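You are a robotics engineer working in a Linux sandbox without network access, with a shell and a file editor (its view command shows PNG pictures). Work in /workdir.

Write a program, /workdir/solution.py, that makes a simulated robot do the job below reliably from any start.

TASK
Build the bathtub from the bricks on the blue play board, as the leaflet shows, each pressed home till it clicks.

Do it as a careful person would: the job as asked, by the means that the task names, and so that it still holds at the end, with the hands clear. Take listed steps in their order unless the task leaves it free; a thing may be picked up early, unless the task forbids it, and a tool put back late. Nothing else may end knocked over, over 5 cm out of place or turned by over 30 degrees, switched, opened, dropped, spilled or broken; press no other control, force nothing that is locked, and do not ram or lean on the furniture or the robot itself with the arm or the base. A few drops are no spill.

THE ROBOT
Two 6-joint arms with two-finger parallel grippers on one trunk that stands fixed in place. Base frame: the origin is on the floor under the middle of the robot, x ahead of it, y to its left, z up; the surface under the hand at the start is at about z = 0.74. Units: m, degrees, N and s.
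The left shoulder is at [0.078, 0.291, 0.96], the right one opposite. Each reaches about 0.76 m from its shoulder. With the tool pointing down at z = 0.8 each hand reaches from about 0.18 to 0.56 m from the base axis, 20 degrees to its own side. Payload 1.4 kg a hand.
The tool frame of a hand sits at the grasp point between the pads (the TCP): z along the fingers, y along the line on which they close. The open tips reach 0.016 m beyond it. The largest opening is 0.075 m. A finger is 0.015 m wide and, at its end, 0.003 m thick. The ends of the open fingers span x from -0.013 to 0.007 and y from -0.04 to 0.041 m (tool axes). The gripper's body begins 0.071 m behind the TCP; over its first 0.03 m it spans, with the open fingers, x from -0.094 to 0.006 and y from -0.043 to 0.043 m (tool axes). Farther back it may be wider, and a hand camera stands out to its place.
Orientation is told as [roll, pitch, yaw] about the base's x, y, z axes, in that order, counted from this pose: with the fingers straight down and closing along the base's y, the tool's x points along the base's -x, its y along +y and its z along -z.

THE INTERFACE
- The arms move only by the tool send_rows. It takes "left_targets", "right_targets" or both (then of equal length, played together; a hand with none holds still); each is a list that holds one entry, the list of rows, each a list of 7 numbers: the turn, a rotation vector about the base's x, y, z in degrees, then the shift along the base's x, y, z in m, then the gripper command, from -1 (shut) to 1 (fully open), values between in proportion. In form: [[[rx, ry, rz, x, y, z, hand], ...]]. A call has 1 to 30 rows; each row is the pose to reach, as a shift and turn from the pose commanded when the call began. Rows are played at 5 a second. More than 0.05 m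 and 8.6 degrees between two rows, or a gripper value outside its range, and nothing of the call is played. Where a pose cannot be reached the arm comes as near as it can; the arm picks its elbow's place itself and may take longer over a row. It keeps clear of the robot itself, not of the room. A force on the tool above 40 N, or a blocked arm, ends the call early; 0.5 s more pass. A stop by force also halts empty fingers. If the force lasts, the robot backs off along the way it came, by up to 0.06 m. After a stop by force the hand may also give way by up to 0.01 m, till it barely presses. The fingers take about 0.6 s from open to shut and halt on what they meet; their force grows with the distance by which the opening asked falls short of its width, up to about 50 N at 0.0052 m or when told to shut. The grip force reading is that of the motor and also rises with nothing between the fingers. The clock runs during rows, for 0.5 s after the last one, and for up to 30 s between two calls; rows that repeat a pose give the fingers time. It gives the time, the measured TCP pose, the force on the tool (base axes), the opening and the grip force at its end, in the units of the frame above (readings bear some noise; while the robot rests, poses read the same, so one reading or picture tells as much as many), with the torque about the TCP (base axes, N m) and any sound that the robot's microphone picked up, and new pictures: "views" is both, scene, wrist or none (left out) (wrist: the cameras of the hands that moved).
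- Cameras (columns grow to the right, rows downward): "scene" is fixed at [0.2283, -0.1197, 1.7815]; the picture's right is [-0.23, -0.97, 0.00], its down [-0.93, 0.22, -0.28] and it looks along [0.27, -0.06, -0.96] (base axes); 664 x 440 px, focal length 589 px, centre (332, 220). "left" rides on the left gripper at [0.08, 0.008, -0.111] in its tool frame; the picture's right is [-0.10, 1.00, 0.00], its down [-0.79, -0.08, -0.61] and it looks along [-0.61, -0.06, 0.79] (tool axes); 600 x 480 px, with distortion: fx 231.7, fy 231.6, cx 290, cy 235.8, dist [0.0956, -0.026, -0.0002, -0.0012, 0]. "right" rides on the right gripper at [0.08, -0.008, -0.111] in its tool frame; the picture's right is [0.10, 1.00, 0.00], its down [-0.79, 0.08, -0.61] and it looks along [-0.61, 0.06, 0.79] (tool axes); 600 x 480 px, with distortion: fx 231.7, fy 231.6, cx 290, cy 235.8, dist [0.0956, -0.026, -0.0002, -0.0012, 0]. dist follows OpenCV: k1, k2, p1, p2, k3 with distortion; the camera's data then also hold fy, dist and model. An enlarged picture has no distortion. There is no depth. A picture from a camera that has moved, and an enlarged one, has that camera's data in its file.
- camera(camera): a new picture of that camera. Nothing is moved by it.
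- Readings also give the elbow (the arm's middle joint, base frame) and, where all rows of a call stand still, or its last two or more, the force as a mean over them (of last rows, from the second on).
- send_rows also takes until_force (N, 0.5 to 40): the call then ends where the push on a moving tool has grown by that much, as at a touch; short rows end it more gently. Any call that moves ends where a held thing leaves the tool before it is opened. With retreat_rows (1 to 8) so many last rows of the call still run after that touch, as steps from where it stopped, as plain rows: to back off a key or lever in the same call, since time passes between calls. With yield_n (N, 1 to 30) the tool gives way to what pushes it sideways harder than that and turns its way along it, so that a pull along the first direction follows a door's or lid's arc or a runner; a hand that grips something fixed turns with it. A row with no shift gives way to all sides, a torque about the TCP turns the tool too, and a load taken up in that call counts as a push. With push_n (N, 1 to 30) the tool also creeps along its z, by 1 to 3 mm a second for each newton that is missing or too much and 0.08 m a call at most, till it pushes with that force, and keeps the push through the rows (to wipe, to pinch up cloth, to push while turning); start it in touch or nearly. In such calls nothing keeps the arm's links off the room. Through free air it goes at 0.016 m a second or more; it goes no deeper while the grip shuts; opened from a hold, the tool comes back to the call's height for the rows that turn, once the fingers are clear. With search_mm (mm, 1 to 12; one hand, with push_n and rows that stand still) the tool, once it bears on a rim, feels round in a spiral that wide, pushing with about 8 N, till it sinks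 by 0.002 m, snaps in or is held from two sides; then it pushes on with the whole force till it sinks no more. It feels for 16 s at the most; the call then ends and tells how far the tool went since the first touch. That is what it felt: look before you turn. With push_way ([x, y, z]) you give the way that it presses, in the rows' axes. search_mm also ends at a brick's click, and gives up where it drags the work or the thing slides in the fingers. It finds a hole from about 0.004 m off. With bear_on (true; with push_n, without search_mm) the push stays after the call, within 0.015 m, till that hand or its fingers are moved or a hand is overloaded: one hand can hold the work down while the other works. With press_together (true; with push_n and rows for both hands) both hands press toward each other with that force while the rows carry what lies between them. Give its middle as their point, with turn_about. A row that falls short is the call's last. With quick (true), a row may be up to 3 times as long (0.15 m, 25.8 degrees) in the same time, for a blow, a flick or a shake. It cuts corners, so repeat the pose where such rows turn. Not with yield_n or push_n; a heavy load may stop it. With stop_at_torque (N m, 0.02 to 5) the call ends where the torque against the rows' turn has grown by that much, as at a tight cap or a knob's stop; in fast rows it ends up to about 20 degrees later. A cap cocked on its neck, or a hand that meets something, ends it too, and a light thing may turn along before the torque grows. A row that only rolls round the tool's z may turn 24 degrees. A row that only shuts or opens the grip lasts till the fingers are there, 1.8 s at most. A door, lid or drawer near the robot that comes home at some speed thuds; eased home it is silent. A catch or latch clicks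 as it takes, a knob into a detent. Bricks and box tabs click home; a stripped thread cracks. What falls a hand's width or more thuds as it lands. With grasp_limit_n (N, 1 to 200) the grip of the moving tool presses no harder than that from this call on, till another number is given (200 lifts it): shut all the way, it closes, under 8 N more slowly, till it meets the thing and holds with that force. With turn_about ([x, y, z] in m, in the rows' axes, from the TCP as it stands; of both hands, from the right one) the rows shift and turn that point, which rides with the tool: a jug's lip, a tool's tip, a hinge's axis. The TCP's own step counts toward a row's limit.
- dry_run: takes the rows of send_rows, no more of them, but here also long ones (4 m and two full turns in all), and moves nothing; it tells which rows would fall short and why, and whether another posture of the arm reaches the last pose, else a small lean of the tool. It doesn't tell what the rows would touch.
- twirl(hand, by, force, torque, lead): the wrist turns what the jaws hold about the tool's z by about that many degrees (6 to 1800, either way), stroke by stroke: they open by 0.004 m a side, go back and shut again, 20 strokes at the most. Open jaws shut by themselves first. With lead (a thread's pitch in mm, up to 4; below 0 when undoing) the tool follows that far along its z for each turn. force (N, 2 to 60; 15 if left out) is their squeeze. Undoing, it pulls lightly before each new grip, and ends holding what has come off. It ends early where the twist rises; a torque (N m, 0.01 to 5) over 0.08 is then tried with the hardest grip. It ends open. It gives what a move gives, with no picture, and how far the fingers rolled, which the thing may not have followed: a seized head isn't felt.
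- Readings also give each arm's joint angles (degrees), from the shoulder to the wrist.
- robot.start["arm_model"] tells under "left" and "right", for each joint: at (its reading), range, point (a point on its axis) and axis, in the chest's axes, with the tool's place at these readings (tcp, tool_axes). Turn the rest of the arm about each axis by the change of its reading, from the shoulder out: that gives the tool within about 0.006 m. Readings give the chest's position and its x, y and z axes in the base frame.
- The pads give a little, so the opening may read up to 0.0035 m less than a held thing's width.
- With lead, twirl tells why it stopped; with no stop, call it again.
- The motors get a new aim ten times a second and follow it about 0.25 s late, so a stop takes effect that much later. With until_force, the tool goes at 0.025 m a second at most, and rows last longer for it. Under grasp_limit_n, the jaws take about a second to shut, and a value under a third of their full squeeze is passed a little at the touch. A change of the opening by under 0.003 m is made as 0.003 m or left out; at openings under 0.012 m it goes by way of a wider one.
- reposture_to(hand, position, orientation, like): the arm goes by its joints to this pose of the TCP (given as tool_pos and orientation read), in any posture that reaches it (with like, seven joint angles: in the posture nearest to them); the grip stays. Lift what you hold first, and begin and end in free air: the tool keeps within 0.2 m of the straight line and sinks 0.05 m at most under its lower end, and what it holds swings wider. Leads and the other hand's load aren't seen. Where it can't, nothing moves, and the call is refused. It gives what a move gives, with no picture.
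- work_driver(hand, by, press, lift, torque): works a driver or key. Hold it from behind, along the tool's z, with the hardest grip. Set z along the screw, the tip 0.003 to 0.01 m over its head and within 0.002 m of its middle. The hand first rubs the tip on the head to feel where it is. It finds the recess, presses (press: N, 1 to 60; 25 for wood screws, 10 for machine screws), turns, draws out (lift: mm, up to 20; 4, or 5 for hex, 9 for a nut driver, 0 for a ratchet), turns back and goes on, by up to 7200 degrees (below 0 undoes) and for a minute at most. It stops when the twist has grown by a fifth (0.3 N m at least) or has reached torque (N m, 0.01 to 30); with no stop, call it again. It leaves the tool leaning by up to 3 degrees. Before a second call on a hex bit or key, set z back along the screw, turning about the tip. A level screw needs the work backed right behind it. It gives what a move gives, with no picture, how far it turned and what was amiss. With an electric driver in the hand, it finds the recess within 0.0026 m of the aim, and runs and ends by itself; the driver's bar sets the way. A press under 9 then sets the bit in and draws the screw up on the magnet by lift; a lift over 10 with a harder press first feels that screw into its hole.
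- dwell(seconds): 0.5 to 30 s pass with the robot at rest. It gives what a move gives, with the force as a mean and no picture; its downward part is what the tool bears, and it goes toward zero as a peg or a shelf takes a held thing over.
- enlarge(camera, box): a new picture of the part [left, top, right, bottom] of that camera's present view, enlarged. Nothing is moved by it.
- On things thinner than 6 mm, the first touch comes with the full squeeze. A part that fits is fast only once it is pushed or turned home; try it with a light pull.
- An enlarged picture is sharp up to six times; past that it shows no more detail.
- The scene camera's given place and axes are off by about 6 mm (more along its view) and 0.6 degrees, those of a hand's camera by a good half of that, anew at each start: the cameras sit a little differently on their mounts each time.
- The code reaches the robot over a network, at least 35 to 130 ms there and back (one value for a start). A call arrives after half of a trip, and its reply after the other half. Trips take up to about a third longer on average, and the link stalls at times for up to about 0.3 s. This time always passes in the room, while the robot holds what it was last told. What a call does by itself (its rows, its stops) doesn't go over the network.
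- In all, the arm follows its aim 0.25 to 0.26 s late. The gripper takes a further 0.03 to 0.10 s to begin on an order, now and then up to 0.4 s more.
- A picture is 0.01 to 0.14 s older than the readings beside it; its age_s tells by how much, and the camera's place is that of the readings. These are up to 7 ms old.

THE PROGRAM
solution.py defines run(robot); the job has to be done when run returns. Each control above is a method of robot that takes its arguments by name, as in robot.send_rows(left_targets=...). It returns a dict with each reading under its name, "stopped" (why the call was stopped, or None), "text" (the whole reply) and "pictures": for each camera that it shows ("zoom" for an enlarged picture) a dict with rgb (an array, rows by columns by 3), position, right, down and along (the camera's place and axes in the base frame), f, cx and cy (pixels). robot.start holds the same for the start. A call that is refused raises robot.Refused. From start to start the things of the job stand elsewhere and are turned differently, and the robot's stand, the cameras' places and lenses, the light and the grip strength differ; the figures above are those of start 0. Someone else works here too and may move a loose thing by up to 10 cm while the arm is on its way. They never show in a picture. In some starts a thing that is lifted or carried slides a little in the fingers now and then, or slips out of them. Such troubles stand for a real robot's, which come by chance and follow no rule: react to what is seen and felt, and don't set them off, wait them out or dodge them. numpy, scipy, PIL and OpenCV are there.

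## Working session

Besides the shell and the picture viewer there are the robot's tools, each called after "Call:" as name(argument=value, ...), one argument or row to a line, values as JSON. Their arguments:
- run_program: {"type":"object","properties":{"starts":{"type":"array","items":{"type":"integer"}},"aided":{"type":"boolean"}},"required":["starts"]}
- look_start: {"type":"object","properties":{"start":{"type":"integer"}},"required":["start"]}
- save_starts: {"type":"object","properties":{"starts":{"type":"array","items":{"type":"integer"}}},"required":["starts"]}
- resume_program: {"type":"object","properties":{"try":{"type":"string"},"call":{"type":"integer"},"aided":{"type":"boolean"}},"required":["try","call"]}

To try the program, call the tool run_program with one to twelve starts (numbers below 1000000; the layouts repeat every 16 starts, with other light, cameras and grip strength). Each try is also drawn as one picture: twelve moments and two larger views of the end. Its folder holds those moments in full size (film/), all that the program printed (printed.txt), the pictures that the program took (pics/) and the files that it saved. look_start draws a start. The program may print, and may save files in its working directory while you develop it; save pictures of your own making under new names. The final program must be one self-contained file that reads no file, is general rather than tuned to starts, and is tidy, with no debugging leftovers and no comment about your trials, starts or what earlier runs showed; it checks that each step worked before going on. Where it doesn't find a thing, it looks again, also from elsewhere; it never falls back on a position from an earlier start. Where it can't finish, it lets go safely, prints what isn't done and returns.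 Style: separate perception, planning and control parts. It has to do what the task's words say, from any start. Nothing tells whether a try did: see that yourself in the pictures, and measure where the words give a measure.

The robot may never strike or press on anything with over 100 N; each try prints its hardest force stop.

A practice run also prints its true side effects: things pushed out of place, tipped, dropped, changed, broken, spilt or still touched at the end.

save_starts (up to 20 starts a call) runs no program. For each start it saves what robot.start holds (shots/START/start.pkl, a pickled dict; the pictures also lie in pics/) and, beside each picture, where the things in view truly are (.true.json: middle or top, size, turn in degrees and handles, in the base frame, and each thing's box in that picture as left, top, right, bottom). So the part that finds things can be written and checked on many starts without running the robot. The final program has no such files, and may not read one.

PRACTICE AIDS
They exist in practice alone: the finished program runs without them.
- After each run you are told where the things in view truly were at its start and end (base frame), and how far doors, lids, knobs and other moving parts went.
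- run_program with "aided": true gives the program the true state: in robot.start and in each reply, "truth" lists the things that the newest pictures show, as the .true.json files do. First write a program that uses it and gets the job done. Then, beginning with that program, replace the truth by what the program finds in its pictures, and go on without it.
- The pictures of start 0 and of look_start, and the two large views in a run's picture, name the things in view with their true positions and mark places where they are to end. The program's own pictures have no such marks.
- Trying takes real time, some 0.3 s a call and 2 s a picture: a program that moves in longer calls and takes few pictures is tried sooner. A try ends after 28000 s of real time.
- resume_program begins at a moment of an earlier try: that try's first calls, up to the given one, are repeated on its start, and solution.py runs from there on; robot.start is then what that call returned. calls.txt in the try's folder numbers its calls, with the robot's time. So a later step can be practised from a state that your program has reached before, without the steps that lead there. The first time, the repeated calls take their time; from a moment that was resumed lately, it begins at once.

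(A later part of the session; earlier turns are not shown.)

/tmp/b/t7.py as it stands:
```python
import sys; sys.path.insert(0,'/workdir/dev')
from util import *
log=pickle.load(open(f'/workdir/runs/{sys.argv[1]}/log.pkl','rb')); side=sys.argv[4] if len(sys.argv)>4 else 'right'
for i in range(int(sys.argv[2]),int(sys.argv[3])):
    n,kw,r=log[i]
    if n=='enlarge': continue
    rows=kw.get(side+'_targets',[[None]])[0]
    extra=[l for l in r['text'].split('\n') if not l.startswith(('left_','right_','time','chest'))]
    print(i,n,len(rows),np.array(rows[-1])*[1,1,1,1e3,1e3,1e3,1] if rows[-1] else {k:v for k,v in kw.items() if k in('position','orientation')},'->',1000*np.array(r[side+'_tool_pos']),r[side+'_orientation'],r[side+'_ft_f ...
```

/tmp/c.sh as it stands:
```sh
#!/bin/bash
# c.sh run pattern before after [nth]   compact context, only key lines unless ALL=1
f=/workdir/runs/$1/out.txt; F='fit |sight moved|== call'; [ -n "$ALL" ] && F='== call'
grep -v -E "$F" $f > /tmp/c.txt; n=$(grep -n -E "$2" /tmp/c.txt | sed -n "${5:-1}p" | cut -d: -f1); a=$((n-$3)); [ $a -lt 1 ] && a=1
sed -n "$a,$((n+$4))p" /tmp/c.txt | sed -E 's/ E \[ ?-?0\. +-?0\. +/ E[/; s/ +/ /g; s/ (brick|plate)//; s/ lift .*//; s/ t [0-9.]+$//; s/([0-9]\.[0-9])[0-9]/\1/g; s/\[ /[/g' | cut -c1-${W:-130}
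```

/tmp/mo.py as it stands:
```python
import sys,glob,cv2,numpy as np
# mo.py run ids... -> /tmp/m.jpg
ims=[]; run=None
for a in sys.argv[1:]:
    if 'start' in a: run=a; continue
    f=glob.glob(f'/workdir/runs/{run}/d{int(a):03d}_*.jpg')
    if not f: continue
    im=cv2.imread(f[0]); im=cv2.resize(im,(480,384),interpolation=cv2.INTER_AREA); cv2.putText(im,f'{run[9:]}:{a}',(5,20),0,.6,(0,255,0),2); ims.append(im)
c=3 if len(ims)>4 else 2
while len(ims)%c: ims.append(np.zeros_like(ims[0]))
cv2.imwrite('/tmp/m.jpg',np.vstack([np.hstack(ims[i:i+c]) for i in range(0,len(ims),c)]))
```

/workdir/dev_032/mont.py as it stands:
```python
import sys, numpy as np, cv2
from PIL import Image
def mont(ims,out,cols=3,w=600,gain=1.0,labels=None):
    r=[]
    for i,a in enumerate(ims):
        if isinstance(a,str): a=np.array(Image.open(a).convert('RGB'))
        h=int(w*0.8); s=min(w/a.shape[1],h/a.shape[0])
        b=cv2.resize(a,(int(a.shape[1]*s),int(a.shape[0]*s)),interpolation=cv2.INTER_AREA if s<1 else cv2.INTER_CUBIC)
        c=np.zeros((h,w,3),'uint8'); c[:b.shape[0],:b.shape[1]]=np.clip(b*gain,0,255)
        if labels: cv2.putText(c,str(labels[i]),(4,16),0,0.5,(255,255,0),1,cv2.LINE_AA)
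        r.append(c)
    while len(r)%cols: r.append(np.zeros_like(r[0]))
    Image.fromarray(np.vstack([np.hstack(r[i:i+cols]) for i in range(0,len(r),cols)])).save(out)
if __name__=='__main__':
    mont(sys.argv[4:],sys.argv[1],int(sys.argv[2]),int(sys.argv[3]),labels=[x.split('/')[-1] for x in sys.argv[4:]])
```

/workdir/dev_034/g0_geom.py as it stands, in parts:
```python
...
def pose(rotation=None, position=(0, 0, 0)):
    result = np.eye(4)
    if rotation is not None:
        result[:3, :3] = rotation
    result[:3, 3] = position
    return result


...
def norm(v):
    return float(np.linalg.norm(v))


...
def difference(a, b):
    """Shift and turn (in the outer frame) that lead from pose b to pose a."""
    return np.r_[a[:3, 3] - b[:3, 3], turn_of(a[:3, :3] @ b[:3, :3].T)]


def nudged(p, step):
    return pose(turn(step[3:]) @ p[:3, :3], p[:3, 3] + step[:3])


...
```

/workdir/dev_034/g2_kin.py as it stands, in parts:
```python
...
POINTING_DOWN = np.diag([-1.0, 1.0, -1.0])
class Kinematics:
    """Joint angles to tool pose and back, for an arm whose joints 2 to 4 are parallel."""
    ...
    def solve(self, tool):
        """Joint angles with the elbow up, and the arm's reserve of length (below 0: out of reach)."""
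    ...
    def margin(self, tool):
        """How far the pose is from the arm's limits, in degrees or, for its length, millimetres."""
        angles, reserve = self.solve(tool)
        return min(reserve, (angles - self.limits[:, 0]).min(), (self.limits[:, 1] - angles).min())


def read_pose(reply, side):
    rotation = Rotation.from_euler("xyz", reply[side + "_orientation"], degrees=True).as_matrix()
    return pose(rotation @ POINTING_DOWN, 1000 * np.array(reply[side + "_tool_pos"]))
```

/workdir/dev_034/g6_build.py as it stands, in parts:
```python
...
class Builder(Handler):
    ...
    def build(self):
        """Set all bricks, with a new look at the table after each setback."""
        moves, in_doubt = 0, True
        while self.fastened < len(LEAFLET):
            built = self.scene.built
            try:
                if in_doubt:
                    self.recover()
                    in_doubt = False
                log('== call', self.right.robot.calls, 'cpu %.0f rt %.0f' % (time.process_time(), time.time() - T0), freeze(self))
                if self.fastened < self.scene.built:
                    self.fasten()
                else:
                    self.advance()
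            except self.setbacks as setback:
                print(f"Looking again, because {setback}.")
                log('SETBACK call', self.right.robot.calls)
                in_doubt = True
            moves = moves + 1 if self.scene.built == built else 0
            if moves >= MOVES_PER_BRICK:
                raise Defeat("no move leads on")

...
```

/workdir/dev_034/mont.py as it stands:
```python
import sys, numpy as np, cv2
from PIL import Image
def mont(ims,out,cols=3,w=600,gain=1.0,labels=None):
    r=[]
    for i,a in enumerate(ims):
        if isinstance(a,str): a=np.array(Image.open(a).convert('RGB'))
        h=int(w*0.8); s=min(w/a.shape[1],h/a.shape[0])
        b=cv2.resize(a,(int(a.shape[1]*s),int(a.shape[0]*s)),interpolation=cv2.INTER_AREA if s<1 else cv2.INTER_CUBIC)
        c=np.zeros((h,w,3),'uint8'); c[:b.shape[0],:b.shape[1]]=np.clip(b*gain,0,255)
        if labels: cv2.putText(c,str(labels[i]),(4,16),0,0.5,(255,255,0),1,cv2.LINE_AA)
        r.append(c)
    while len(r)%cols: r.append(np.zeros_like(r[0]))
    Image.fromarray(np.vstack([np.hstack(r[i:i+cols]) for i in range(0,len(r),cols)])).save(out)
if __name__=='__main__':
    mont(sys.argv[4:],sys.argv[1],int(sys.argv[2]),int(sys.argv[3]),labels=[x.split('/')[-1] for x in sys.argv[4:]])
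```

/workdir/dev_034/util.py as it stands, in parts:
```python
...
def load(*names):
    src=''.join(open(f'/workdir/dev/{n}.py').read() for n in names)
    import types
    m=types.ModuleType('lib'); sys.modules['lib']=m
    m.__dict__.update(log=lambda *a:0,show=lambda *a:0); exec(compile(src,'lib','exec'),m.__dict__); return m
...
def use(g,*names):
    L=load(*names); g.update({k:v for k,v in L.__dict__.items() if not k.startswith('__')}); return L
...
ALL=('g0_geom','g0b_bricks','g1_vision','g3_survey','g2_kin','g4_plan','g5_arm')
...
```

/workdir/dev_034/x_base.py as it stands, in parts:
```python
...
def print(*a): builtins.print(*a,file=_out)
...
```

```bash
cd /workdir/dev; cat g1_vision.py
```

```text
# =============================================================================
# Perception: fitting the edges of known shapes to pictures
# =============================================================================

OUTLINE, STUD_RIM, HOLE_RIM, STUD_SIDE = range(4)
GAMMA = 2.2


class Model:
    """Edges and solids of one brick or of several that are stacked square to each other."""

    def __init__(self, members, spacing=2.0, rim_points=12):
        self.members = members
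        boxes, cylinders, edges = [], [], []
        for index, (kind, place) in enumerate(members):
            centre = place[:3, 3]
            half = np.abs(place[:3, :3] @ kind.half)
            top = centre[2] + kind.height
            if kind.round:
                cylinders.append([*centre[:2], half[0], centre[2], top, index, OUTLINE])
                count = int(2 * np.pi * half[0] / spacing)
                edges += [self._circle(centre[:2], z, half[0], count, OUTLINE, index) for z in (centre[2], top)]
            else:
                low, high = centre - half * [1, 1, 0], centre + half * [1, 1, 2]
                boxes.append([low, high])
                edges += self._box_edges(low, high, spacing, index)
            for stud in apply(place, kind.studs):
                cylinders.append([*stud[:2], STUD_RADIUS, top, top + STUD_HEIGHT, index, STUD_SIDE])
                edges.append(self._circle(stud[:2], top + STUD_HEIGHT, STUD_RADIUS, rim_points, STUD_RIM, index))
                edges.append(self._circle(stud[:2], top + STUD_HEIGHT, HOLE_RADIUS, rim_points, HOLE_RIM, index))
        self.boxes = np.array(boxes, np.float32).reshape(-1, 2, 3)
        cylinders = np.array(cylinders, np.float32)
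        feet = np.c_[cylinders[:, :2], cylinders[:, 3] + 1]
        self.cylinders = cylinders[~self._in_boxes(feet)]
        edges = np.vstack(edges)
        self.edges = edges[~self._in_boxes(edges[:, :3])]
        self.low, self.high = self.edges[:, :3].min(0), self.edges[:, :3].max(0)
        self.centre = (self.low + self.high) / 2
        self.corners = np.array(list(product(*zip(self.low, self.high))))

    @staticmethod
    def _circle(centre, z, radius, count, label, index):
        a = (np.arange(count) + 0.5) * 2 * np.pi / count
        rows = np.zeros((count, 8))
        rows[:, 0], rows[:, 1], rows[:, 2] = centre[0] + radius * np.cos(a), centre[1] + radius * np.sin(a), z
        rows[:, 3], rows[:, 4], rows[:, 6], rows[:, 7] = -np.sin(a), np.cos(a), label, index
        return rows

    @staticmethod
    def _box_edges(low, high, spacing, index):
        result = []
        for axis in range(3):
            a, b = [i for i in range(3) if i != axis]
            count = max(2, int((high[axis] - low[axis] - 2) / spacing))
            for u in (low[a], high[a]):
                for v in (low[b], high[b]):
                    rows = np.zeros((count, 8))
                    rows[:, axis] = np.linspace(low[axis] + 1.5, high[axis] - 1.5, count)
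                    rows[:, a], rows[:, b], rows[:, 3 + axis], rows[:, 7] = u, v, 1, index
                    result.append(rows)
        return result

    def _in_boxes(self, points):
        p = points[:, None]
        return ((p > self.boxes[:, 0] + 0.3) & (p < self.boxes[:, 1] - 0.3)).all(2).any(1)

    def hides(self, points, eye, grow=-0.12):
        """Which points the model's solids hide from the eye (both in the model's frame)."""
        p = np.asarray(points, np.float32)
        d = unit(np.asarray(eye, np.float32) - p).astype(np.float32)
        d[np.abs(d) < 1e-6] = 1e-6
        hidden = np.zeros(len(p), bool)
        for low, high in self.boxes:
            t0, t1 = (low - grow - p) / d, (high + grow - p) / d
            leave = np.maximum(t0, t1).min(1)
            hidden |= (np.minimum(t0, t1).max(1) < leave) & (leave > 0)
        rest = np.flatnonzero(~hidden)
        p, d, c = p[rest, :, None], d[rest, :, None], self.cylinders.T
        ox, oy = p[:, 0] - c[0], p[:, 1] - c[1]
        flat = d[:, 0] ** 2 + d[:, 1] ** 2
        room = (c[2] + grow) ** 2 * flat - (ox * d[:, 1] - oy * d[:, 0]) ** 2
        i, j = np.nonzero(room > 0)
        p, d, flat = p[i, :, 0], d[i, :, 0], flat[i, 0]
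        middle, reach = -(ox[i, j] * d[:, 0] + oy[i, j] * d[:, 1]) / flat, np.sqrt(room[i, j]) / flat
        t0, t1 = (c[3, j] - grow - p[:, 2]) / d[:, 2], (c[4, j] + grow - p[:, 2]) / d[:, 2]
        leave = np.minimum(middle + reach, np.maximum(t0, t1))
        hit = (np.maximum(middle - reach, np.minimum(t0, t1)) < leave) & (leave > 0)
        hidden[rest[i[hit]]] = True
        return hidden

    def facing(self, eye):
        """The model without the edges that are hidden from this eye."""
        other = copy(self)
        other.edges = self.edges[~self.hides(self.edges[:, :3], eye)]
        return other

    def distance(self, points):
        """How far each point is from the model's solids (0 inside)."""
        p, c = np.asarray(points, np.float32)[:, None], self.cylinders
        outside = np.maximum(np.maximum(self.boxes[:, 0] - p, p - self.boxes[:, 1]), 0)
        aside = np.maximum(np.linalg.norm(p[..., :2] - c[:, :2], axis=2) - c[:, 2], 0)
        beyond = np.maximum(np.maximum(c[:, 3] - p[..., 2], p[..., 2] - c[:, 4]), 0)
        return np.c_[np.linalg.norm(outside, axis=2), np.hypot(aside, beyond)].min(1)

    def seen_from(self, eye):
        """Rows of (point, tangent, label, member) for all edges that face the eye."""
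        rows = [self.edges]
        for shares, group in (([0.5], STUD_SIDE), (np.linspace(0.1, 0.9, 8), OUTLINE)):
            c = self.cylinders[self.cylinders[:, 6] == group]
            to_eye = eye[:2] - c[:, :2]
            base = np.arctan2(to_eye[:, 1], to_eye[:, 0])
            spread = np.arccos(np.clip(c[:, 2] / np.linalg.norm(to_eye, axis=1), 0, 1))
            for a in (base + spread, base - spread):
                for share in shares:
                    side = np.zeros((len(c), 8))
                    side[:, 0], side[:, 1] = c[:, 0] + c[:, 2] * np.cos(a), c[:, 1] + c[:, 2] * np.sin(a)
                    side[:, 2], side[:, 5] = c[:, 3] + share * (c[:, 4] - c[:, 3]), 1
                    side[:, 6], side[:, 7] = group, c[:, 5]
                    rows.append(side)
        rows = np.vstack(rows)
        return rows[~self.hides(rows[:, :3], eye)]


class Picture:
    """An undistorted picture, the camera's pose in the room, and its edge strengths."""

    def __init__(self, rgb, f, centre, camera=None):
        self.rgb, self.f, self.centre, self.camera = np.ascontiguousarray(rgb), f, centre, camera
        self.size = np.array(self.rgb.shape[1::-1])
        self.smooth = cv2.GaussianBlur(self.rgb.astype(np.float32), (0, 0), 0.8) + 14
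        self.light = cv2.GaussianBlur((self.rgb.astype(np.float32) + 14) ** GAMMA, (0, 0), 0.8)
        self.blocked = np.zeros(self.rgb.shape[:2], np.uint8)
        self.token, self._responses = object(), {}

    @classmethod
    def read(cls, data):
        axes = Rotation.from_matrix(np.array([data["right"], data["down"], data["along"]]).T).as_matrix()
        return cls(data["rgb"], data["f"], np.array([data["cx"], data["cy"]]) - 0.5,
                   pose(axes, 1000 * np.asarray(data["position"])))

    def masked(self, blocked):
        """The same picture with other pixels left out."""
        other = copy(self)
        other.blocked, other._responses = blocked, {}
        return other

    def project(self, points):
        points = np.asarray(points, float)
        return self.f * points[..., :2] / np.maximum(points[..., 2:], 1.0) + self.centre

    def ray(self, pixels):
        flat = (np.asarray(pixels, float) - self.centre) / self.f
        return np.concatenate([flat, np.ones_like(flat[..., :1])], -1)

    def usable(self, pixels, margin=3):
        inside = ((pixels >= margin) & (pixels < self.size - margin)).all(-1)
        at = np.clip(pixels.round().astype(int), 0, self.size - 1)
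        return inside & (self.blocked[at[..., 1], at[..., 0]] == 0)

    def sample(self, image, pixels):
        return cv2.remap(image, pixels.astype(np.float32), None, cv2.INTER_LINEAR, borderMode=cv2.BORDER_REPLICATE)

    def responses(self, step):
        """For eight directions: how clearly an edge with that normal runs through each cell."""
        if step not in self._responses:
            small = np.log(cv2.GaussianBlur(self.smooth, (0, 0), max(0.3, 0.35 * step)))
            gx, gy = cv2.Sobel(small, cv2.CV_32F, 1, 0, scale=1 / 8), cv2.Sobel(small, cv2.CV_32F, 0, 1, scale=1 / 8)
            xx, yy, xy = [cv2.transform(v, np.ones((1, 3), np.float32) / 3) for v in (gx * gx, gy * gy, gx * gy)]
            scale = (self.blocked == 0) / (xx + yy + (0.02 / step ** 0.5) ** 2)
            fields = [cv2.resize((v * scale).astype(np.float32), None, fx=1 / step, fy=1 / step,
                                 interpolation=cv2.INTER_AREA) for v in (xx - yy, 2 * xy)]
            a = np.arange(8) * np.pi / 4
            self._responses[step] = np.array([fields[0] * np.float32(np.cos(t)) + fields[1] * np.float32(np.sin(t))
                                              for t in a])
        return self._responses[step]


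def project_edges(picture, rows, place):
    """Camera points, pixels and picture normals of edge rows of a model at this pose."""
    points = apply(place, rows[:, :3])
    pixels = picture.project(points)
    tangents = picture.project(points + 0.1 * rows[:, 3:6] @ place[:3, :3].T) - pixels
    return points, pixels, unit(tangents[:, ::-1] * [1, -1])


def visible_edges(picture, model, place, screens=()):
    """Edge rows of the model that show in the picture; screens are other (model, pose) pairs."""
    rows = model.seen_from(inverse(place)[:3, 3])
    points = apply(place, rows[:, :3])
    keep = picture.usable(picture.project(points)) & (points[:, 2] > 20)
    for other, other_place in screens:
        back = inverse(other_place)
        keep[keep] = ~other.hides(apply(back, points[keep]), back[:3, 3], grow=0.6)
    return rows[keep]


@dataclass
class Fit:
    place: np.ndarray
    rows: np.ndarray
    support: np.ndarray
    information: np.ndarray

    @property
    def score(self):
        return float(self.support.mean()) if len(self.support) >= 12 else 0.0

    @property
    def weakest(self):
        """The score of the worst row or column of studs; it is low if the fit is a whole stud off."""
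        scores = [self.score]
        for along in self.rows[:, :2].T if self.score else ():
            bands = ((along - along.min()) / PITCH).astype(int)
            scores += [self.support[bands == band].mean() for band in set(bands) if (bands == band).sum() >= 16]
        return min(scores)


def find_edges(picture, pixels, normals, reach):
    """Signed distance to the most likely edge along each normal, and that edge's contrast."""
    steps = np.arange(-reach - 2, reach + 3, dtype=np.float32)
    profile = picture.sample(picture.light, pixels[:, None] + steps[None, :, None] * normals[:, None])
    profile /= profile.mean(1, keepdims=True)
    slope = np.sqrt(((profile[:, 2:] - profile[:, :-2]) ** 2).mean(2)) / (2 * GAMMA)
    before, here, after = slope[:, :-2], slope[:, 1:-1], slope[:, 2:]
    merit = ((here >= before) & (here > after)) * np.sqrt(here) * np.exp(-0.7 * (steps[2:-2] / reach) ** 2)
    index = np.arange(len(pixels)), merit.argmax(1)
    a, b, c = before[index], here[index], after[index]
    offset = steps[2:-2][index[1]] + np.clip(0.5 * (a - c) / np.minimum(a - 2 * b + c, -1e-9), -0.5, 0.5)
    return offset, b * (merit[index] > 0)


def adjust(sights, place, reach, prior):
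    """One round of pulling edge rows onto the picture's edges; sights are (picture, rows) pairs."""
    matches = []
    for picture, rows in sights:
        _, pixels, normals = project_edges(picture, rows, place)
        offset, contrast = find_edges(picture, pixels, normals, reach)
        matches.append((picture, rows[:, :3], pixels + offset[:, None] * normals, normals, clarity(contrast)))
    for width in (0.8, 0.5, 0.35):
        information, pull = np.zeros((6, 6)), np.zeros(6)
        for picture, model_points, found, normals, trust in matches:
            points = apply(place, model_points)
            miss = ((found - picture.project(points)) * normals).sum(1)
            along = picture.f / points[:, 2:] * np.c_[normals, -(normals * points[:, :2]).sum(1) / points[:, 2]]
            jacobian = np.c_[along, np.radians(np.cross(points - place[:3, 3], along))]
            weight = trust / (1 + (miss / (width * reach)) ** 2) ** 2 / (0.5 + 0.25 * reach) ** 2
            information += jacobian.T @ (weight[:, None] * jacobian)
            pull += jacobian.T @ (weight * miss)
        matrix = information + 0.02 * np.eye(6)
        if prior is not None:
            matrix, pull = matrix + prior[1], pull + prior[1] @ difference(prior[0], place)
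        place = nudged(place, np.linalg.solve(matrix, pull))
    return place, information


def clarity(contrast):
    return contrast ** 2 / (contrast ** 2 + 0.012 ** 2)


def support_of(picture, rows, place):
    """For each edge row, from 0 to 1: whether the picture has an edge there."""
    if not len(rows):
        return np.zeros(0)
    _, pixels, normals = project_edges(picture, rows, place)
    offset, contrast = find_edges(picture, pixels, normals, 3)
    return clarity(contrast) * np.exp(-0.5 * (offset / 1.0) ** 2)


def belief(place, axes, shifts, turns, pivot=None):
    """A prior for refine: the pose with its spreads along and about axes through a pivot (camera frame)."""
    lever = np.eye(6)
    if pivot is not None:
        lever[:3, 3:] = np.radians(np.cross(np.eye(3), pivot - place[:3, 3])).T
    scaled = np.kron(np.eye(2), axes.T) @ lever / np.r_[shifts, turns][:, None]
    return place, scaled.T @ scaled


def refine(picture, model, place, reaches=(6, 4, 3, 2), screens=(), prior=None):
    """Fit the model's pose (camera frame) to the picture's edges."""
    information, rows = np.zeros((6, 6)), None
    for number, reach in enumerate(reaches):
        if number % 2 == 0:
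            rows = visible_edges(picture, model, place, screens)
        if len(rows) < 12:
            return Fit(place, rows, np.zeros(len(rows)), information)
        place, information = adjust([(picture, rows)], place, reach, prior)
    return Fit(place, rows, support_of(picture, rows, place), information)


def slide(picture, rows, place, reach, step, weights=None):
    """Edge agreement for every shift of the projected edges within reach (pixels)."""
    cells = int(np.ceil(reach / step))
    maps = picture.responses(step)
    _, pixels, normals = project_edges(picture, rows, place)
    at = ((pixels + 0.5) / step - 0.5).round().astype(int)
    bins = np.round(np.arctan2(normals[:, 1], normals[:, 0]) / (np.pi / 8)).astype(int) % 8
    total = np.zeros((2 * cells + 1, 2 * cells + 1), np.float32)
    weights = np.ones(len(rows)) if weights is None else weights
    height, width = maps.shape[1:]
    for (x, y), b, w in zip(at.tolist(), bins.tolist(), weights.tolist()):
        x0, x1, y0, y1 = max(x - cells, 0), min(x + cells + 1, width), max(y - cells, 0), min(y + cells + 1, height)
        if x0 < x1 and y0 < y1:
            total[y0 - y + cells:y1 - y + cells, x0 - x + cells:x1 - x + cells] += w * maps[b, y0:y1, x0:x1]
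    return total / max(weights.sum(), 1e-9)


def peaks(table, count, step):
    """The best local maxima of a table from slide, as (value, shift in pixels)."""
    rows, columns = np.nonzero(table >= cv2.dilate(table, np.ones((5, 5), np.uint8)))
    order = np.argsort(-table[rows, columns])[:count]
    return [(float(table[rows[i], columns[i]]), step * (np.array([columns[i], rows[i]]) - len(table) // 2))
            for i in order]


def moved_in_view(picture, model, place, pixels):
    """The pose moved across the line of sight so that the model shows shifted by these pixels."""
    centre = apply(place, model.centre)
    return shift(*(np.asarray(pixels) * centre[2] / picture.f), 0) @ place


# A finger in the tool's frame; y counts outward from its pad.
TIP, WIDEST = 16.0, 75.0
FINGER_TIP_OUTER, FINGER_KINK, FINGER_ROOT = (6.6, 2.5, TIP), (5.9, 7.5, -10.8), (6.6, 29.6, -65.4)
FINGER_TIP_FRONT, FINGER_TIP_BACK, FINGER_BACK = (5.1, 0.0, 16.5), (-8.0, 0.0, 15.7), (-41.6, 1.4, -24.0)


def on_finger(points, opening, side):
    return (np.array(points, float) + [0, opening / 2, 0]) * [1, side, 1]


def finger_edges(opening):
    rows = []
    for side in (-1, 1):
        for a, b, shares in ((FINGER_TIP_OUTER, FINGER_KINK, np.linspace(0.12, 0.9, 14)),
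                             (FINGER_KINK, FINGER_ROOT, np.linspace(0.08, 0.7, 14)),
                             (FINGER_TIP_FRONT, FINGER_TIP_BACK, np.linspace(0.2, 0.8, 4 * (opening > 50))),
                             (FINGER_TIP_OUTER, FINGER_TIP_FRONT, np.linspace(0.3, 0.7, 3))):
            a, b = on_finger([a, b], opening, side)
            rows += [[*(a + share * (b - a)), *unit(b - a), OUTLINE, 0] for share in shares]
    return np.array(rows)


def locate_fingers(shots, guess):
    """The tool's pose in the hand camera's frame, from (picture, opening) pairs."""
    sights = []
    for picture, opening in shots:
        rows = finger_edges(opening)
        sights.append((picture, rows[picture.usable(picture.project(apply(guess, rows[:, :3])))]))
    prior, best = belief(guess, np.eye(3), (5, 5, 6), (0.25, 0.25, 0.25)), (0.0, guess)
    for depth in (-8, -4, 0, 4, 8):
        place = nudged(guess, np.r_[depth * unit(guess[:3, 3]), 0, 0, 0])
        table = sum(slide(picture, rows, place, 50, 2) for picture, rows in sights)
        place = shift(*peaks(table, 1, 2)[0][1] * (place[2, 3] + 10) / sights[0][0].f, 0) @ place
        for reach in (6, 4, 3, 2, 2):
            place = adjust(sights, place, reach, prior)[0]
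        score = np.concatenate([support_of(picture, rows, place) for picture, rows in sights]).mean()
        best = max(best, (score, place), key=lambda entry: entry[0])
    return best


def gripper_mask(picture, tool, opening, inner_faces=True):
    """The pixels that the gripper covers; a held brick lies in front of the inner faces."""
    tip = [FINGER_TIP_OUTER, FINGER_TIP_FRONT, FINGER_KINK, (6, 0, -10.8)]
    root = [FINGER_KINK, (6, 0, -10.8), FINGER_ROOT, (6.6, 2, -65.4)]
    if inner_faces:
        tip, root = tip + [FINGER_TIP_BACK, FINGER_BACK], root + [FINGER_BACK, (-80, 3, -62), (-80, 29, -62)]
    solids = [on_finger(part, opening, side) for part in (tip, root) for side in (-1, 1)]
    solids.append(np.array([(x, y, z) for x in (9, -94) for y in (-70, 70) for z in (-61, -75)], float))
    mask = np.zeros_like(picture.blocked)
    for solid in solids:
        corners = np.clip(picture.project(apply(tool, solid)), -2e4, 2e4).round().astype(np.int32)
        cv2.fillConvexPoly(mask, cv2.convexHull(corners), 1)
    margin = int(3 + 0.4 * picture.f / 150)
    return cv2.dilate(mask, np.ones((2 * margin + 1, 2 * margin + 1), np.uint8))


def finger_back(z):
    """Where a finger's slanted back is along the tool's x."""
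    return FINGER_TIP_BACK[0] - 0.84 * (TIP - z)


class Fingers:
    """Screens those edges of a held brick that lie under the pads or behind the fingers."""

    def __init__(self, picture, tool, opening):
        self.tool, self.opening = tool, opening
        self.picture = picture.masked(gripper_mask(picture, tool, opening, inner_faces=False))

    def hides(self, points, eye, grow):
        x, y, z = points.T
        pinched = (np.abs(np.abs(y) - self.opening / 2) < 1.5) & (z < TIP + 1) & (x > finger_back(z) - 1.5)
        return (x < 7.5) & (pinched | ~self.picture.usable(self.picture.project(apply(self.tool, points))))
```

```bash
cd /workdir/dev; cat g2_kin.py; python - <<'E'
import sys; sys.path.insert(0,'/workdir/dev')
from util import *
log=pickle.load(open('/workdir/runs/034_start49/log.pkl','rb'))
for i in (1016,1017,1020,1021):
    n,kw,r=log[i]; print(i,n); print(np.array(kw['right_targets'][0])*[1,1,1,1e3,1e3,1e3,1]); print(r['right_joint angles'],r['right_tool_pos'],r['right_orientation'])
print(log[1017][2]['text'])
E
```

```text
# =============================================================================
# Planning: reach, clearance, grasps and routes
# =============================================================================

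POINTING_DOWN = np.diag([-1.0, 1.0, -1.0])


class Kinematics:
    """Joint angles to tool pose and back, for an arm whose joints 2 to 4 are parallel."""

    def __init__(self, model, chest):
        used = [i for i, (low, high) in enumerate(model["range"]) if high > low]
        self.rest, self.limits = np.array(model["at"])[used], np.array(model["range"])[used]
        self.points = 1000 * np.array(model["point"])[used] + chest
        self.axes = unit(np.array(model["axis"])[used])
        self.tool = pose(Rotation.from_matrix(np.array(model["tool_axes"]).T).as_matrix(),
                         1000 * np.array(model["tcp"]) + chest)
        self.foot = self.points[0, :2]
        self.wrist = self.points[4] + self.axes[4] * ((self.points[5] - self.points[4]) @ self.axes[4])
        self.outward = np.cross(self.axes[1], Z)
        self.wrist_in_tool = apply(inverse(self.tool), self.wrist)
        self.reach = np.linalg.norm(np.diff([*self.points[1:4], self.wrist], axis=0), axis=1).sum()

    def forward(self, angles):
        result = np.eye(4)
        for point, axis, angle in zip(self.points, self.axes, angles - self.rest):
            rotation = turn(axis * angle)
            result = result @ pose(rotation, point - rotation @ point)
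        return result @ self.tool

    def bearing(self, tool):
        return heading(tool[:2, 3] - self.foot)

    def torques(self, angles, point, force):
        """The joints' torques (N m) with which the tool exerts a force at a point."""
        result, link = [], np.eye(4)
        for origin, axis, angle in zip(self.points, self.axes, angles - self.rest):
            result.append(link[:3, :3] @ axis @ np.cross(point - apply(link, origin), force) / 1000)
            rotation = turn(axis * angle)
            link = link @ pose(rotation, origin - rotation @ origin)
        return np.array(result)

    def _flat(self, v):
        return complex(v @ self.outward, -v[2])

    @staticmethod
    def _swing(axis, a, b):
        return np.degrees(np.arctan2(axis @ np.cross(a, b), a @ b - (a @ axis) * (b @ axis)))

    def solve(self, tool):
        """Joint angles with the elbow up, and the arm's reserve of length (below 0: out of reach)."""
        motion = tool @ inverse(self.tool)
        wrist = apply(motion, self.wrist) - self.points[0]
        pan = wrap(heading(wrist) - heading(self.wrist - self.points[0]))
        back = turn(-pan * Z)
        rotation, wrist = back @ motion[:3, :3], back @ wrist + self.points[0]
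        bend, lean, roll = self.axes[1], self.axes[4], self.axes[5]
        aim = rotation @ roll
        side = np.sign(bend @ np.cross(lean, roll))
        fifth = side * np.degrees(np.arcsin(np.clip(aim @ bend, -1, 1)) - np.arcsin(roll @ bend))
        pitch = self._swing(bend, turn(lean * fifth) @ roll, aim)
        sixth = self._swing(roll, lean, (turn(bend * pitch) @ turn(lean * fifth)).T @ rotation @ lean)
        upper, lower = self._flat(self.points[2] - self.points[1]), self._flat(self.points[3] - self.points[2])
        span = self._flat(wrist - turn(bend * pitch) @ (self.wrist - self.points[3]) - self.points[1])
        cosine = (abs(span) ** 2 - abs(upper) ** 2 - abs(lower) ** 2) / (2 * abs(upper) * abs(lower))
        third = np.arccos(np.clip(cosine, -1, 1)) - np.angle(lower / upper)
        second, third = np.degrees([np.angle(span / (upper + lower * np.exp(1j * third))), third])
        angles = self.rest + [pan * self.axes[0, 2], second, third, pitch - second - third, fifth, sixth]
        angles[3:] = wrap(angles[3:])
        return angles, abs(upper) + abs(lower) - abs(span)

    def within_reach(self, tool):
        """A quick test that rules out poses whose wrist is plainly too far away."""
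        wrist = apply(tool, self.wrist_in_tool) - self.points[0]
        shoulder = self.points[1] - self.points[0]
        return np.hypot(norm(wrist[:2]) - norm(shoulder[:2]), wrist[2] - shoulder[2]) < self.reach - 15

    def margin(self, tool):
        """How far the pose is from the arm's limits, in degrees or, for its length, millimetres."""
        angles, reserve = self.solve(tool)
        return min(reserve, (angles - self.limits[:, 0]).min(), (self.limits[:, 1] - angles).min())


def read_pose(reply, side):
    rotation = Rotation.from_euler("xyz", reply[side + "_orientation"], degrees=True).as_matrix()
    return pose(rotation @ POINTING_DOWN, 1000 * np.array(reply[side + "_tool_pos"]))

1016 send_rows
[[ 0.07  0.23  0.1   0.47  0.94 11.31 -1.  ]
 [ 0.07  0.23  0.1   0.35  0.92 18.35 -1.  ]
 [ 0.07  0.23  0.1   0.42  0.96 30.42 -1.  ]
 [ 0.07  0.23  0.1   0.42  0.96 30.42 -1.  ]]
[8.7, 32.1, 0.0, 108.0, 38.8, 92.2, -6.2] [0.382, -0.2622, 0.793] [-2.3, -0.8, 14.9]
1017 send_rows
[[ -0.14   0.89  -0.    -1.76  -0.3   15.73  -1.  ]
 [ -0.14   0.89  -0.    -2.05  -0.34  31.78  -1.  ]
 [ -0.14   0.89  -0.    -2.34  -0.38  47.82  -1.  ]
 [ -0.14   0.89  -0.    -2.65  -0.43  63.86  -1.  ]
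 [ -0.23   1.99  -1.76   8.02   0.06  59.83  -1.  ]
 [  0.09   1.87  -2.99  23.2    1.95  62.72  -1.  ]
 [  0.2    1.69  -4.44  40.21   3.04  65.63  -1.  ]
 [  0.31   1.49  -6.05  58.07   3.87  68.22  -1.  ]
 [  0.44   1.28  -7.78  75.84   4.31  70.23  -1.  ]
 [  0.58   1.06  -9.58  92.6    4.31  71.49  -1.  ]
 [  0.72   0.84 -11.38 107.61   3.88  71.92  -1.  ]
 [  0.85   0.62 -13.11 120.36   3.07  71.57  -1.  ]
 [  0.98   0.43 -14.72 130.64   2.01  70.6   -1.  ]
 [  1.1    0.25 -16.16 138.5    0.83  69.22  -1.  ]
 [  1.2    0.1  -17.4  144.2   -0.34  67.67  -1.  ]
 [  1.28  -0.02 -18.4  148.13  -1.39  66.16  -1.  ]
 [  1.28  -0.02 -18.4  152.94  -1.02  65.18  -1.  ]
 [  1.28  -0.02 -18.4  152.94  -1.02  65.18  -1.  ]]
[4.6, 69.6, 0.0, 19.8, 76.4, 91.6, 7.3] [0.5866, -0.2563, 0.8708] [0.3, -14.3, -2.9]
1020 send_rows
[[  0.38  -5.93   0.42  23.49   2.78   3.3   -1.  ]
 [  0.77 -11.87   0.83  46.98   5.56   6.61  -1.  ]
 [  0.77 -11.87   0.83  46.98   5.56   6.61  -1.  ]]
[4.7, 75.0, 0.0, 19.9, 80.1, 91.6, 7.3] [0.5597, -0.2581, 0.8241] [-0.9, -5.1, -2.7]
1021 send_rows
[[ -0.4    4.92   0.05 -14.95  -0.77 -20.83  -1.  ]
 [ -0.8    9.84   0.1  -29.9   -1.54 -41.67  -1.  ]
 [ -0.7    8.59   0.1  -29.14  -1.48 -23.31  -1.  ]
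 [ -0.7    8.59   0.1  -31.23  -1.65 -15.57  -1.  ]
 [ -0.7    8.59   0.1  -31.23  -1.65 -15.57  -1.  ]]
[4.8, 74.1, 0.0, 14.9, 81.0, 91.5, 7.3] [0.5744, -0.2556, 0.8517] [-0.2, -10.0, -2.7]
time: 1440.6
left_tool_pos: [0.3144, 0.3946, 0.9391]
left_orientation: [0.6, -0.2, 20.5]
left_ft_force: [0.2, 0.6, 0.1]
left_torque: [0.02, -0.01, -0.02]
left_gripper_width: 0.0275
left_grip_force: 0.0
left_joint angles: [-20.1, 10.0, 0.0, 103.0, 66.9, 90.6, 0.4]
left_elbow: [0.122, 0.3231, 1.22]
right_tool_pos: [0.5866, -0.2563, 0.8708]
right_orientation: [0.3, -14.3, -2.9]
right_ft_force: [-3.7, -0.2, -1.3]
right_torque: [0.04, -0.55, 0.0]
right_gripper_width: 0.0147
right_grip_force: 51.0
right_joint angles: [4.6, 69.6, 0.0, 19.8, 76.4, 91.6, 7.3]
right_elbow: [0.3269, -0.2781, 1.0521]
right joints allow a turn about the tool's z of: [110.0, 0.0]
chest position: [-0.0, 0.0, 0.96]
chest axes: [[1.0, 0.0, 0.0], [0.0, 1.0, 0.0], [0.0, 0.0, 1.0]]
heard: pop
stops so far: 3, the hardest at 40 N
```

```bash
cat > /tmp/b/t9.py <<'E'
import sys; sys.path.insert(0,'/workdir/dev')
from util import *
L=use(globals(),*ALL)
for run in sorted(glob.glob(f'/workdir/runs/{sys.argv[1]}*')):
  st=pickle.load(open(f'{run}/start.pkl','rb')); log=pickle.load(open(f'{run}/log.pkl','rb'))
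  for side in ('right','left'):
    K=Kinematics(st['arm_model'][side],1000*np.array(st['chest position'])); cmd=read_pose(st,side); c=0
    for i,(n,kw,r) in enumerate(log):
        if n=='reposture_to' and kw['hand']==side:
            cmd=pose(Rotation.from_euler("xyz", kw['orientation'], degrees=True).as_matrix()@POINTING_DOWN,1000*np.array(kw['position']))
        if n=='send_rows' and side+'_targets' in kw:
            rows=kw[side+'_targets'][0]; row=np.array(rows[-1]); cmd=nudged(cmd,np.r_[1000*row[3:6],row[:3]])
            q=np.delete(r[side+'_joint angles'],2)
            if r['stopped']: cmd=read_pose(r,side); continue
            d=difference(read_pose(r,side),cmd)
            if (norm(d[:3])>22 or norm(d[3:])>4 or 'reach' in r['text']) and len(rows)<30:
                c+=1
                if c<int(sys.argv[2]): print(run[-2:],side[0],i,'d',d.round(),'q',q.round(),'cmd',K.solve(cmd)[0].round(),'m %.0f'%K.margin(cmd),'REACH'*('reach' in r['text']))
    if c: print(run[-2:],side,'count',c)
print(K.limits.T)
E
python /tmp/b/t9.py 034 6 | sed -E 's/ +/ /g; s/\. / /g; s/\.\]/]/g; s/\[ /[/g'
```

```text
48 r 759 d [14 -0 -0 0 -4 0] q [3 67 26 84 89 -1] cmd [3 70 21 91 90 -1] m -3 
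48 r 806 d [20 2 1 0 -5 1] q [4 71 21 83 90 0] cmd [4 75 14 92 90 1] m -4 
48 r 808 d [23 1 6 0 -6 0] q [4 74 16 84 90 0] cmd [4 77 14 90 90 1] m -2 
48 r 810 d [28 0 18 0 -8 0] q [4 74 19 82 90 -0] cmd [4 75 22 86 90 0] m 1 
48 r 819 d [15 -5 -6 -0 -3 0] q [4 77 13 86 90 -2] cmd [5 76 14 89 90 -1] m -1 REACH
48 right count 5
49 r 108 d [-6 -1 -23 -0 2 0] q [14 60 59 62 91 13] cmd [13 58 57 64 91 13] m 24 
49 r 961 d [50 2 7 1 -13 0] q [4 70 20 76 92 8] cmd [5 74 14 91 92 8] m -3 
49 r 964 d [-14 -1 -32 -0 5 -0] q [4 71 25 75 92 8] cmd [4 70 20 76 92 8] m 1 
49 r 965 d [2 1 -36 -0 1 -0] q [4 72 24 76 92 8] cmd [4 73 14 84 92 8] m -0 
49 r 989 d [45 7 9 1 -12 1] q [5 68 22 76 92 8] cmd [4 74 14 91 92 8] m -3 
49 right count 20
49 l 362 d [3 0 -31 0 1 -0] q [31 81 22 46 99 13] cmd [31 74 28 45 100 13] m 4 REACH
49 l 369 d [2 -3 -32 1 1 -0] q [50 50 87 11 85 -10] cmd [50 45 89 12 85 -10] m 73 
49 l 371 d [8 -1 -29 -1 1 -1] q [-20 12 107 61 90 -0] cmd [-20 8 105 66 91 0] m 22 
49 l 539 d [2 1 -24 1 -0 0] q [21 58 64 56 91 -67] cmd [21 55 64 59 90 -67] m 29 
49 l 558 d [-2 8 -37 3 1 -1] q [30 88 13 88 108 -62] cmd [30 83 14 89 107 -61] m -1 
49 left count 54
51 l 763 d [10 -8 20 -2 -2 1] q [47 44 96 16 91 -4] cmd [47 46 97 15 91 -4] m 72 
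51 l 807 d [11 -9 20 -2 -3 -0] q [49 43 102 3 92 -2] cmd [49 45 102 4 91 -2] m 73 
51 left count 2
52 r 455 d [3 0 22 0 -1 -0] q [10 55 60 64 89 11] cmd [10 56 62 61 89 11] m 27 
52 right count 1
57 r 474 d [1 2 22 1 -1 -1] q [13 53 65 64 90 15] cmd [13 55 66 62 90 15] m 26 
57 right count 1
58 l 563 d [6 -1 21 -0 -1 -0] q [46 71 44 66 88 5] cmd [46 72 46 63 87 6] m 20 
58 left count 1
59 l 468 d [8 -8 21 -2 -2 0] q [52 43 102 -6 90 -4] cmd [52 45 103 -6 89 -4] m 72 
59 left count 1
[[-148 -88 2 -88 2 -118]
 [173 118 175 88 178 118]]
```

```bash
cd /workdir/runs; python - <<'E'
import pickle,glob,numpy as np
for r in sorted(glob.glob('034_start*')):
    out=[];last=None
    for f in sorted(glob.glob(r+'/s[0-9]*.pkl')):
        d=pickle.load(open(f,'rb')); p=d['tub']['place']; v=np.array([p[0,3],p[1,3],np.degrees(np.arctan2(p[1,0],p[0,0]))])
        if last is None or np.abs(v-last).max()>7: out.append('%d@%s(%d,%d,%d)'%(d['built'],f[-8:-4].lstrip('0'),*v.round())); last=v
    print(r[-2:],' '.join(out))
E
```

```text
48 0@39(452,-207,-43) 0@56(491,-213,-91) 14@838(504,-211,-85)
49 0@39(499,-157,-177) 0@56(497,-221,-90) 10@488(490,-221,-89) 14@948(520,-205,-93)
50 0@39(551,-165,-4) 0@77(489,-179,-90)
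51 0@39(449,-146,-79) 0@57(492,-168,-90) 2@145(485,-174,-90) 3@214(483,-163,-90) 4@245(485,-174,-91) 8@434(476,-167,-90) 9@478(478,-175,-90) 12@647(471,-179,-91)
52 0@39(500,-225,-91) 2@115(508,-223,-91) 9@370(498,-225,-91)
53 0@39(556,-142,-95) 0@90(495,-188,-90) 10@455(487,-192,-90)
54 0@39(442,-269,-2) 0@57(493,-250,-90) 9@485(486,-259,-90) 10@527(489,-251,-90)
55 0@39(575,-158,-174) 0@56(489,-188,-90) 5@235(480,-189,-90)
56 0@39(564,-209,-141) 0@58(494,-221,-90)
57 0@39(551,-190,-122) 0@58(492,-198,-90) 4@219(484,-201,-91) 9@399(477,-202,-91) 16@656(469,-206,-93)
58 0@39(510,-222,-65) 0@57(494,-223,-90) 4@276(487,-228,-90) 14@738(479,-230,-90)
59 0@39(522,-169,-174) 0@56(487,-200,-90) 9@414(477,-204,-89)
```

```bash
cd /workdir/runs; python /tmp/b/t7.py 034_start49 918 936 | cut -c1-150; python - <<'E'
import pickle,numpy as np
log=pickle.load(open('/workdir/runs/034_start49/log.pkl','rb'))
for i in range(926,934):
    n,kw,r=log[i]
    if n!='enlarge': print(i,r['right_joint angles'],r.get('heard'))
E
ls 034_start49/film | head -20
```

```text
918 send_rows 1 {} -> [ 301.4 -413.1  928.4] [-2.0, -2.0, -25.1] [0.4, -0.6, 0.4] left joints allow a turn about the tool's z of: [120.0, -120.0] | st
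919 send_rows 14 [  -0.75    0.32   66.38   94.21  351.59 -127.76   -0.27] -> [395.8 -65.5 804.6] [-1.9, -2.3, 40.3] [-2.0, -1.2, 0.2] right joints al
921 send_rows 4 [  0.23  -0.19  -1.94  -7.44  13.79 -19.     0.05] -> [393.3 -46.8 789.2] [-1.9, -3.1, 38.8] [-0.3, -0.4, 1.0] right joints allow a tu
923 send_rows 5 [ -0.11   0.03   0.13   3.02  -0.08 -21.94   0.05] -> [395.3 -45.3 767.4] [-1.9, -3.2, 38.8] [-0.6, 0.1, -0.3] right joints allow a tu
925 send_rows 3 [ 0.47  0.25 -0.11  1.49  2.88  5.32 -1.  ] -> [394.6 -45.8 768.7] [-1.8, -2.7, 38.8] [-1.0, -1.8, 0.5] right joints allow a turn abou
927 send_rows 4 [ 0.15 -0.03  0.01  1.21  1.35 33.14 -1.  ] -> [392.4 -47.8 790.9] [-1.8, -1.5, 38.8] [-0.1, -0.2, -0.3] right joints allow a turn abo
928 send_rows 17 [   0.49   -0.04  -38.3   114.13 -235.13   63.2    -1.  ] -> [ 510.1 -277.   866.4] [-1.5, -2.9, 1.1] [0.7, 0.0, 0.3] right joints al
931 send_rows 2 [-0.19  0.52  0.61 -0.75  2.12  3.33 -1.  ] -> [ 508.3 -276.3  866.4] [-1.5, -2.6, 1.2] [-2.5, -0.6, -0.2] right joints allow a turn a
932 send_rows 4 [-0.05  0.89  0.1  -2.57  0.63 23.38 -1.  ] -> [ 506.1 -276.3  892.5] [-1.6, -2.0, 1.2] [-3.4, -0.4, -0.9] right joints allow a turn a
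933 send_rows 14 [   1.78   -2.13  -31.75 -120.43  -36.23 -102.85   -1.  ] -> [ 387.9 -313.   791.7] [0.7, -3.5, -30.1] [1.2, 0.2, 0.5] right joints a
935 send_rows 5 [ -0.8   -0.3    0.51  -0.33   1.23 -26.28  -1.  ] -> [ 388.4 -311.8  766. ] [0.7, -4.0, -29.9] [-0.7, -0.6, 0.9] right joints allow a
927 [38.0, 50.0, 0.0, 76.4, 52.0, 91.7, -0.9] None
928 [3.3, 52.8, 0.0, 53.4, 70.9, 91.6, 2.2] None
931 [3.4, 52.8, 0.0, 53.5, 71.2, 91.6, 2.2] None
932 [3.5, 53.0, 0.0, 47.3, 77.8, 91.6, 2.2] None
933 [-5.1, 30.2, 0.0, 111.1, 35.2, 90.8, 25.0] None
00_0s.png
01_62s.png
02_116s.png
03_162s.png
04_260s.png
05_399s.png
06_609s.png
07_800s.png
08_992s.png
09_1160s.png
10_1430s.png
11_1710s.png
```

```bash
cd /workdir/runs; for r in 034_start5*; do echo "== $r"; grep -B3 -E "^Looking" $r/out.txt | grep -E "PICK|Looking|fit|held" | sed -E 's/ +/ /g; s/tool z.*//; s/Looking again, because/  ->/' | cut -c1-110; done
```

```text
== 034_start50
PICK white 2x8 plate right at [ 330.5 -249.41 743.2 ] tilt 0 
[61] fit white 2x8 plate 0.12/0.06 523 
[62] fit white 2x8 plate 0.11/0.04 517 
  -> the white 2x8 plate is not where it was.
== 034_start51
[84] held 0.79/0.74 slid [ 3.3 0.37 3.41 -0.57 18.85 -0.8 ] w 55.9
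  -> the white 2x8 plate has slid in the fingers.
PICK white 1x4 brick left at [563.95 127.33 756.6 ] tilt 0 
[202] fit white 1x4 brick 0.28/0.20 167 
[203] fit white 1x4 brick 0.39/0.37 158 
  -> the white 1x4 brick is not where it was.
  -> no grasp leads on toward setting the brown 1x4 plate.
== 034_start52
PICK yellow 2x4 brick right at [382.81 -24.78 749.6 ] tilt 0 
[31] fit yellow 2x4 brick 0.08/0.02 482 NOCOLOUR
[32] fit yellow 2x4 brick 0.10/0.02 482 NOCOLOUR
  -> the yellow 2x4 brick is not where it was.
== 034_start53
[325] held 0.73/0.73 slid [-0.05 0. -0.09 -0.01 -0.11 0. ] w 14.6
  -> the blue 1x1 round brick has slid in the fingers.
PICK grey 1x2 brick right at [392.35 -49.88 749.6 ] tilt 0 
[376] fit grey 1x2 brick 0.47/0.30 170 
[377] fit grey 1x2 brick 0.50/0.35 170 
  -> the grey 1x2 brick is not where it was.
== 034_start54
PICK yellow 2x4 brick left at [428.49 124.67 753.64] tilt 180 
[12] fit yellow 2x4 brick 0.54/0.44 212 
[13] fit yellow 2x4 brick 0.58/0.46 212 NOCOLOUR
  -> the yellow 2x4 brick is not where it was.
[36] held 0.74/0.70 slid [ 0.42 -0.13 0.19 0.31 -0.05 -0.48] w 62.7
 HEARD None stopped in row 20 (left hand): the held thing left the tool; the commanded pose is now the measure
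  -> the left arm stopped in row 20 (left hand): the held thing left the tool.
PICK white 2x8 plate right at [ 333.29 -125.36 743.2 ] tilt 0 studs 
[76] fit white 2x8 plate 0.12/0.02 634 
[77] fit white 2x8 plate 0.14/0.02 634 
  -> the white 2x8 plate is not where it was.
PICK white 1x4 brick left at [568.42 1.03 756.6 ] tilt 0 
[229] fit white 1x4 brick 0.35/0.27 242 
[230] fit white 1x4 brick 0.37/0.30 242 
  -> the white 1x4 brick is not where it was.
== 034_start55
== 034_start56
[206] fit white 1x4 brick 0.20/0.17 294 
[207] fit white 1x4 brick 0.26/0.19 294 
  -> the white 1x4 brick is not where it was.
== 034_start57
PICK yellow 2x4 brick right at [380.01 -21.92 749.6 ] tilt 0 
[19] fit yellow 2x4 brick 0.21/0.04 482 
[20] fit yellow 2x4 brick 0.24/0.06 482 
  -> the yellow 2x4 brick is not where it was.
== 034_start58
[327] fit green 6x10 plate 0.42/0.18 1948 
[328] fit green 6x10 plate 0.45/0.27 1955 
  -> the green 6x10 plate is not where it was.
== 034_start59
```

```bash
cd /workdir/runs; python /tmp/mo.py 034_start50 60 61 034_start51 202 034_start52 30 31 034_start53 376 034_start54 12 76 229 034_start56 206 034_start57 19 034_start58 327; for x in "50 white.2x8.plate.is.not" "52 is.not.where" "57 is.not.where" "54 2x8.plate.is.not" "51 1x4.brick.is.not" "54 1x4.brick.is.not" "56 is.not.where" "53 is.not.where"; do set -- $x; echo "-- $1"; /tmp/c.sh 034_start$1 "$2" 2 6 | grep -E "PICK|DOWN" ; done
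```

```text
-- 50
PICK white 2x8 right at [330.5 -249.4 743.2 ] tilt 0 tool z [0. 0. -1.]
PICK white 2x8 right at [343.1 -182.5 743.2 ] tilt 0 tool z [-0. 0. -1.]
-- 52
DOWN yellow 2x4 [-0.0 1.6 4.3 0.1 0.1 0.2 ]
PICK yellow 2x4 right at [382.8 -24.7 749.6 ] tilt 0 tool z [-0. 0. -1.]
PICK yellow 2x4 right at [294.8 -5.6 749.6 ] tilt 0 tool z [-0. 0. -1.]
-- 57
DOWN yellow 2x4 [-0.5 -0.3 -3.6 -0.0 -0.0 -0.0]
PICK yellow 2x4 right at [380.0 -21.9 749.6 ] tilt 0 tool z [0. 0. -1.]
PICK yellow 2x4 right at [334.3 23.7 749.6 ] tilt 0 tool z [-0. -0. -1.]
-- 54
DOWN white 2x8 [0.8 -1.2 2.2 -0.3 0.1 -0.0]
PICK white 2x8 right at [333.2 -125.3 743.2 ] tilt 0 studs tool z [-0. 0. -1.]
PICK white 2x8 right at [361.1 -41.5 743.2 ] tilt 0 studs tool z [0. 0. -1.]
-- 51
PICK white 1x4 left at [563.9 127.3 756.6 ] tilt 0 tool z [0.0 -0.4 -0.9]
-- 54
PICK white 1x4 left at [568.4 1.0 756.6 ] tilt 0 tool z [0.5 -0.0 -0.8]
-- 56
DOWN white 1x4 [1.1 -1.6 0.9 0.5 -0.2 -0.7]
PICK white 1x4 right at [379.5 -111.7 747.7] tilt 90 tool z [0.4 0.3 -0.8]
-- 53
DOWN grey 1x2 [4.4 -5.7 0.9 -1.2 -0.8 -0.0]
PICK grey 1x2 right at [392.3 -49.8 749.6 ] tilt 0 tool z [0. 0. -1.]
PICK grey 1x2 right at [379.8 -45.6 749.6 ] tilt 0 tool z [-0. 0. -1.]
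```

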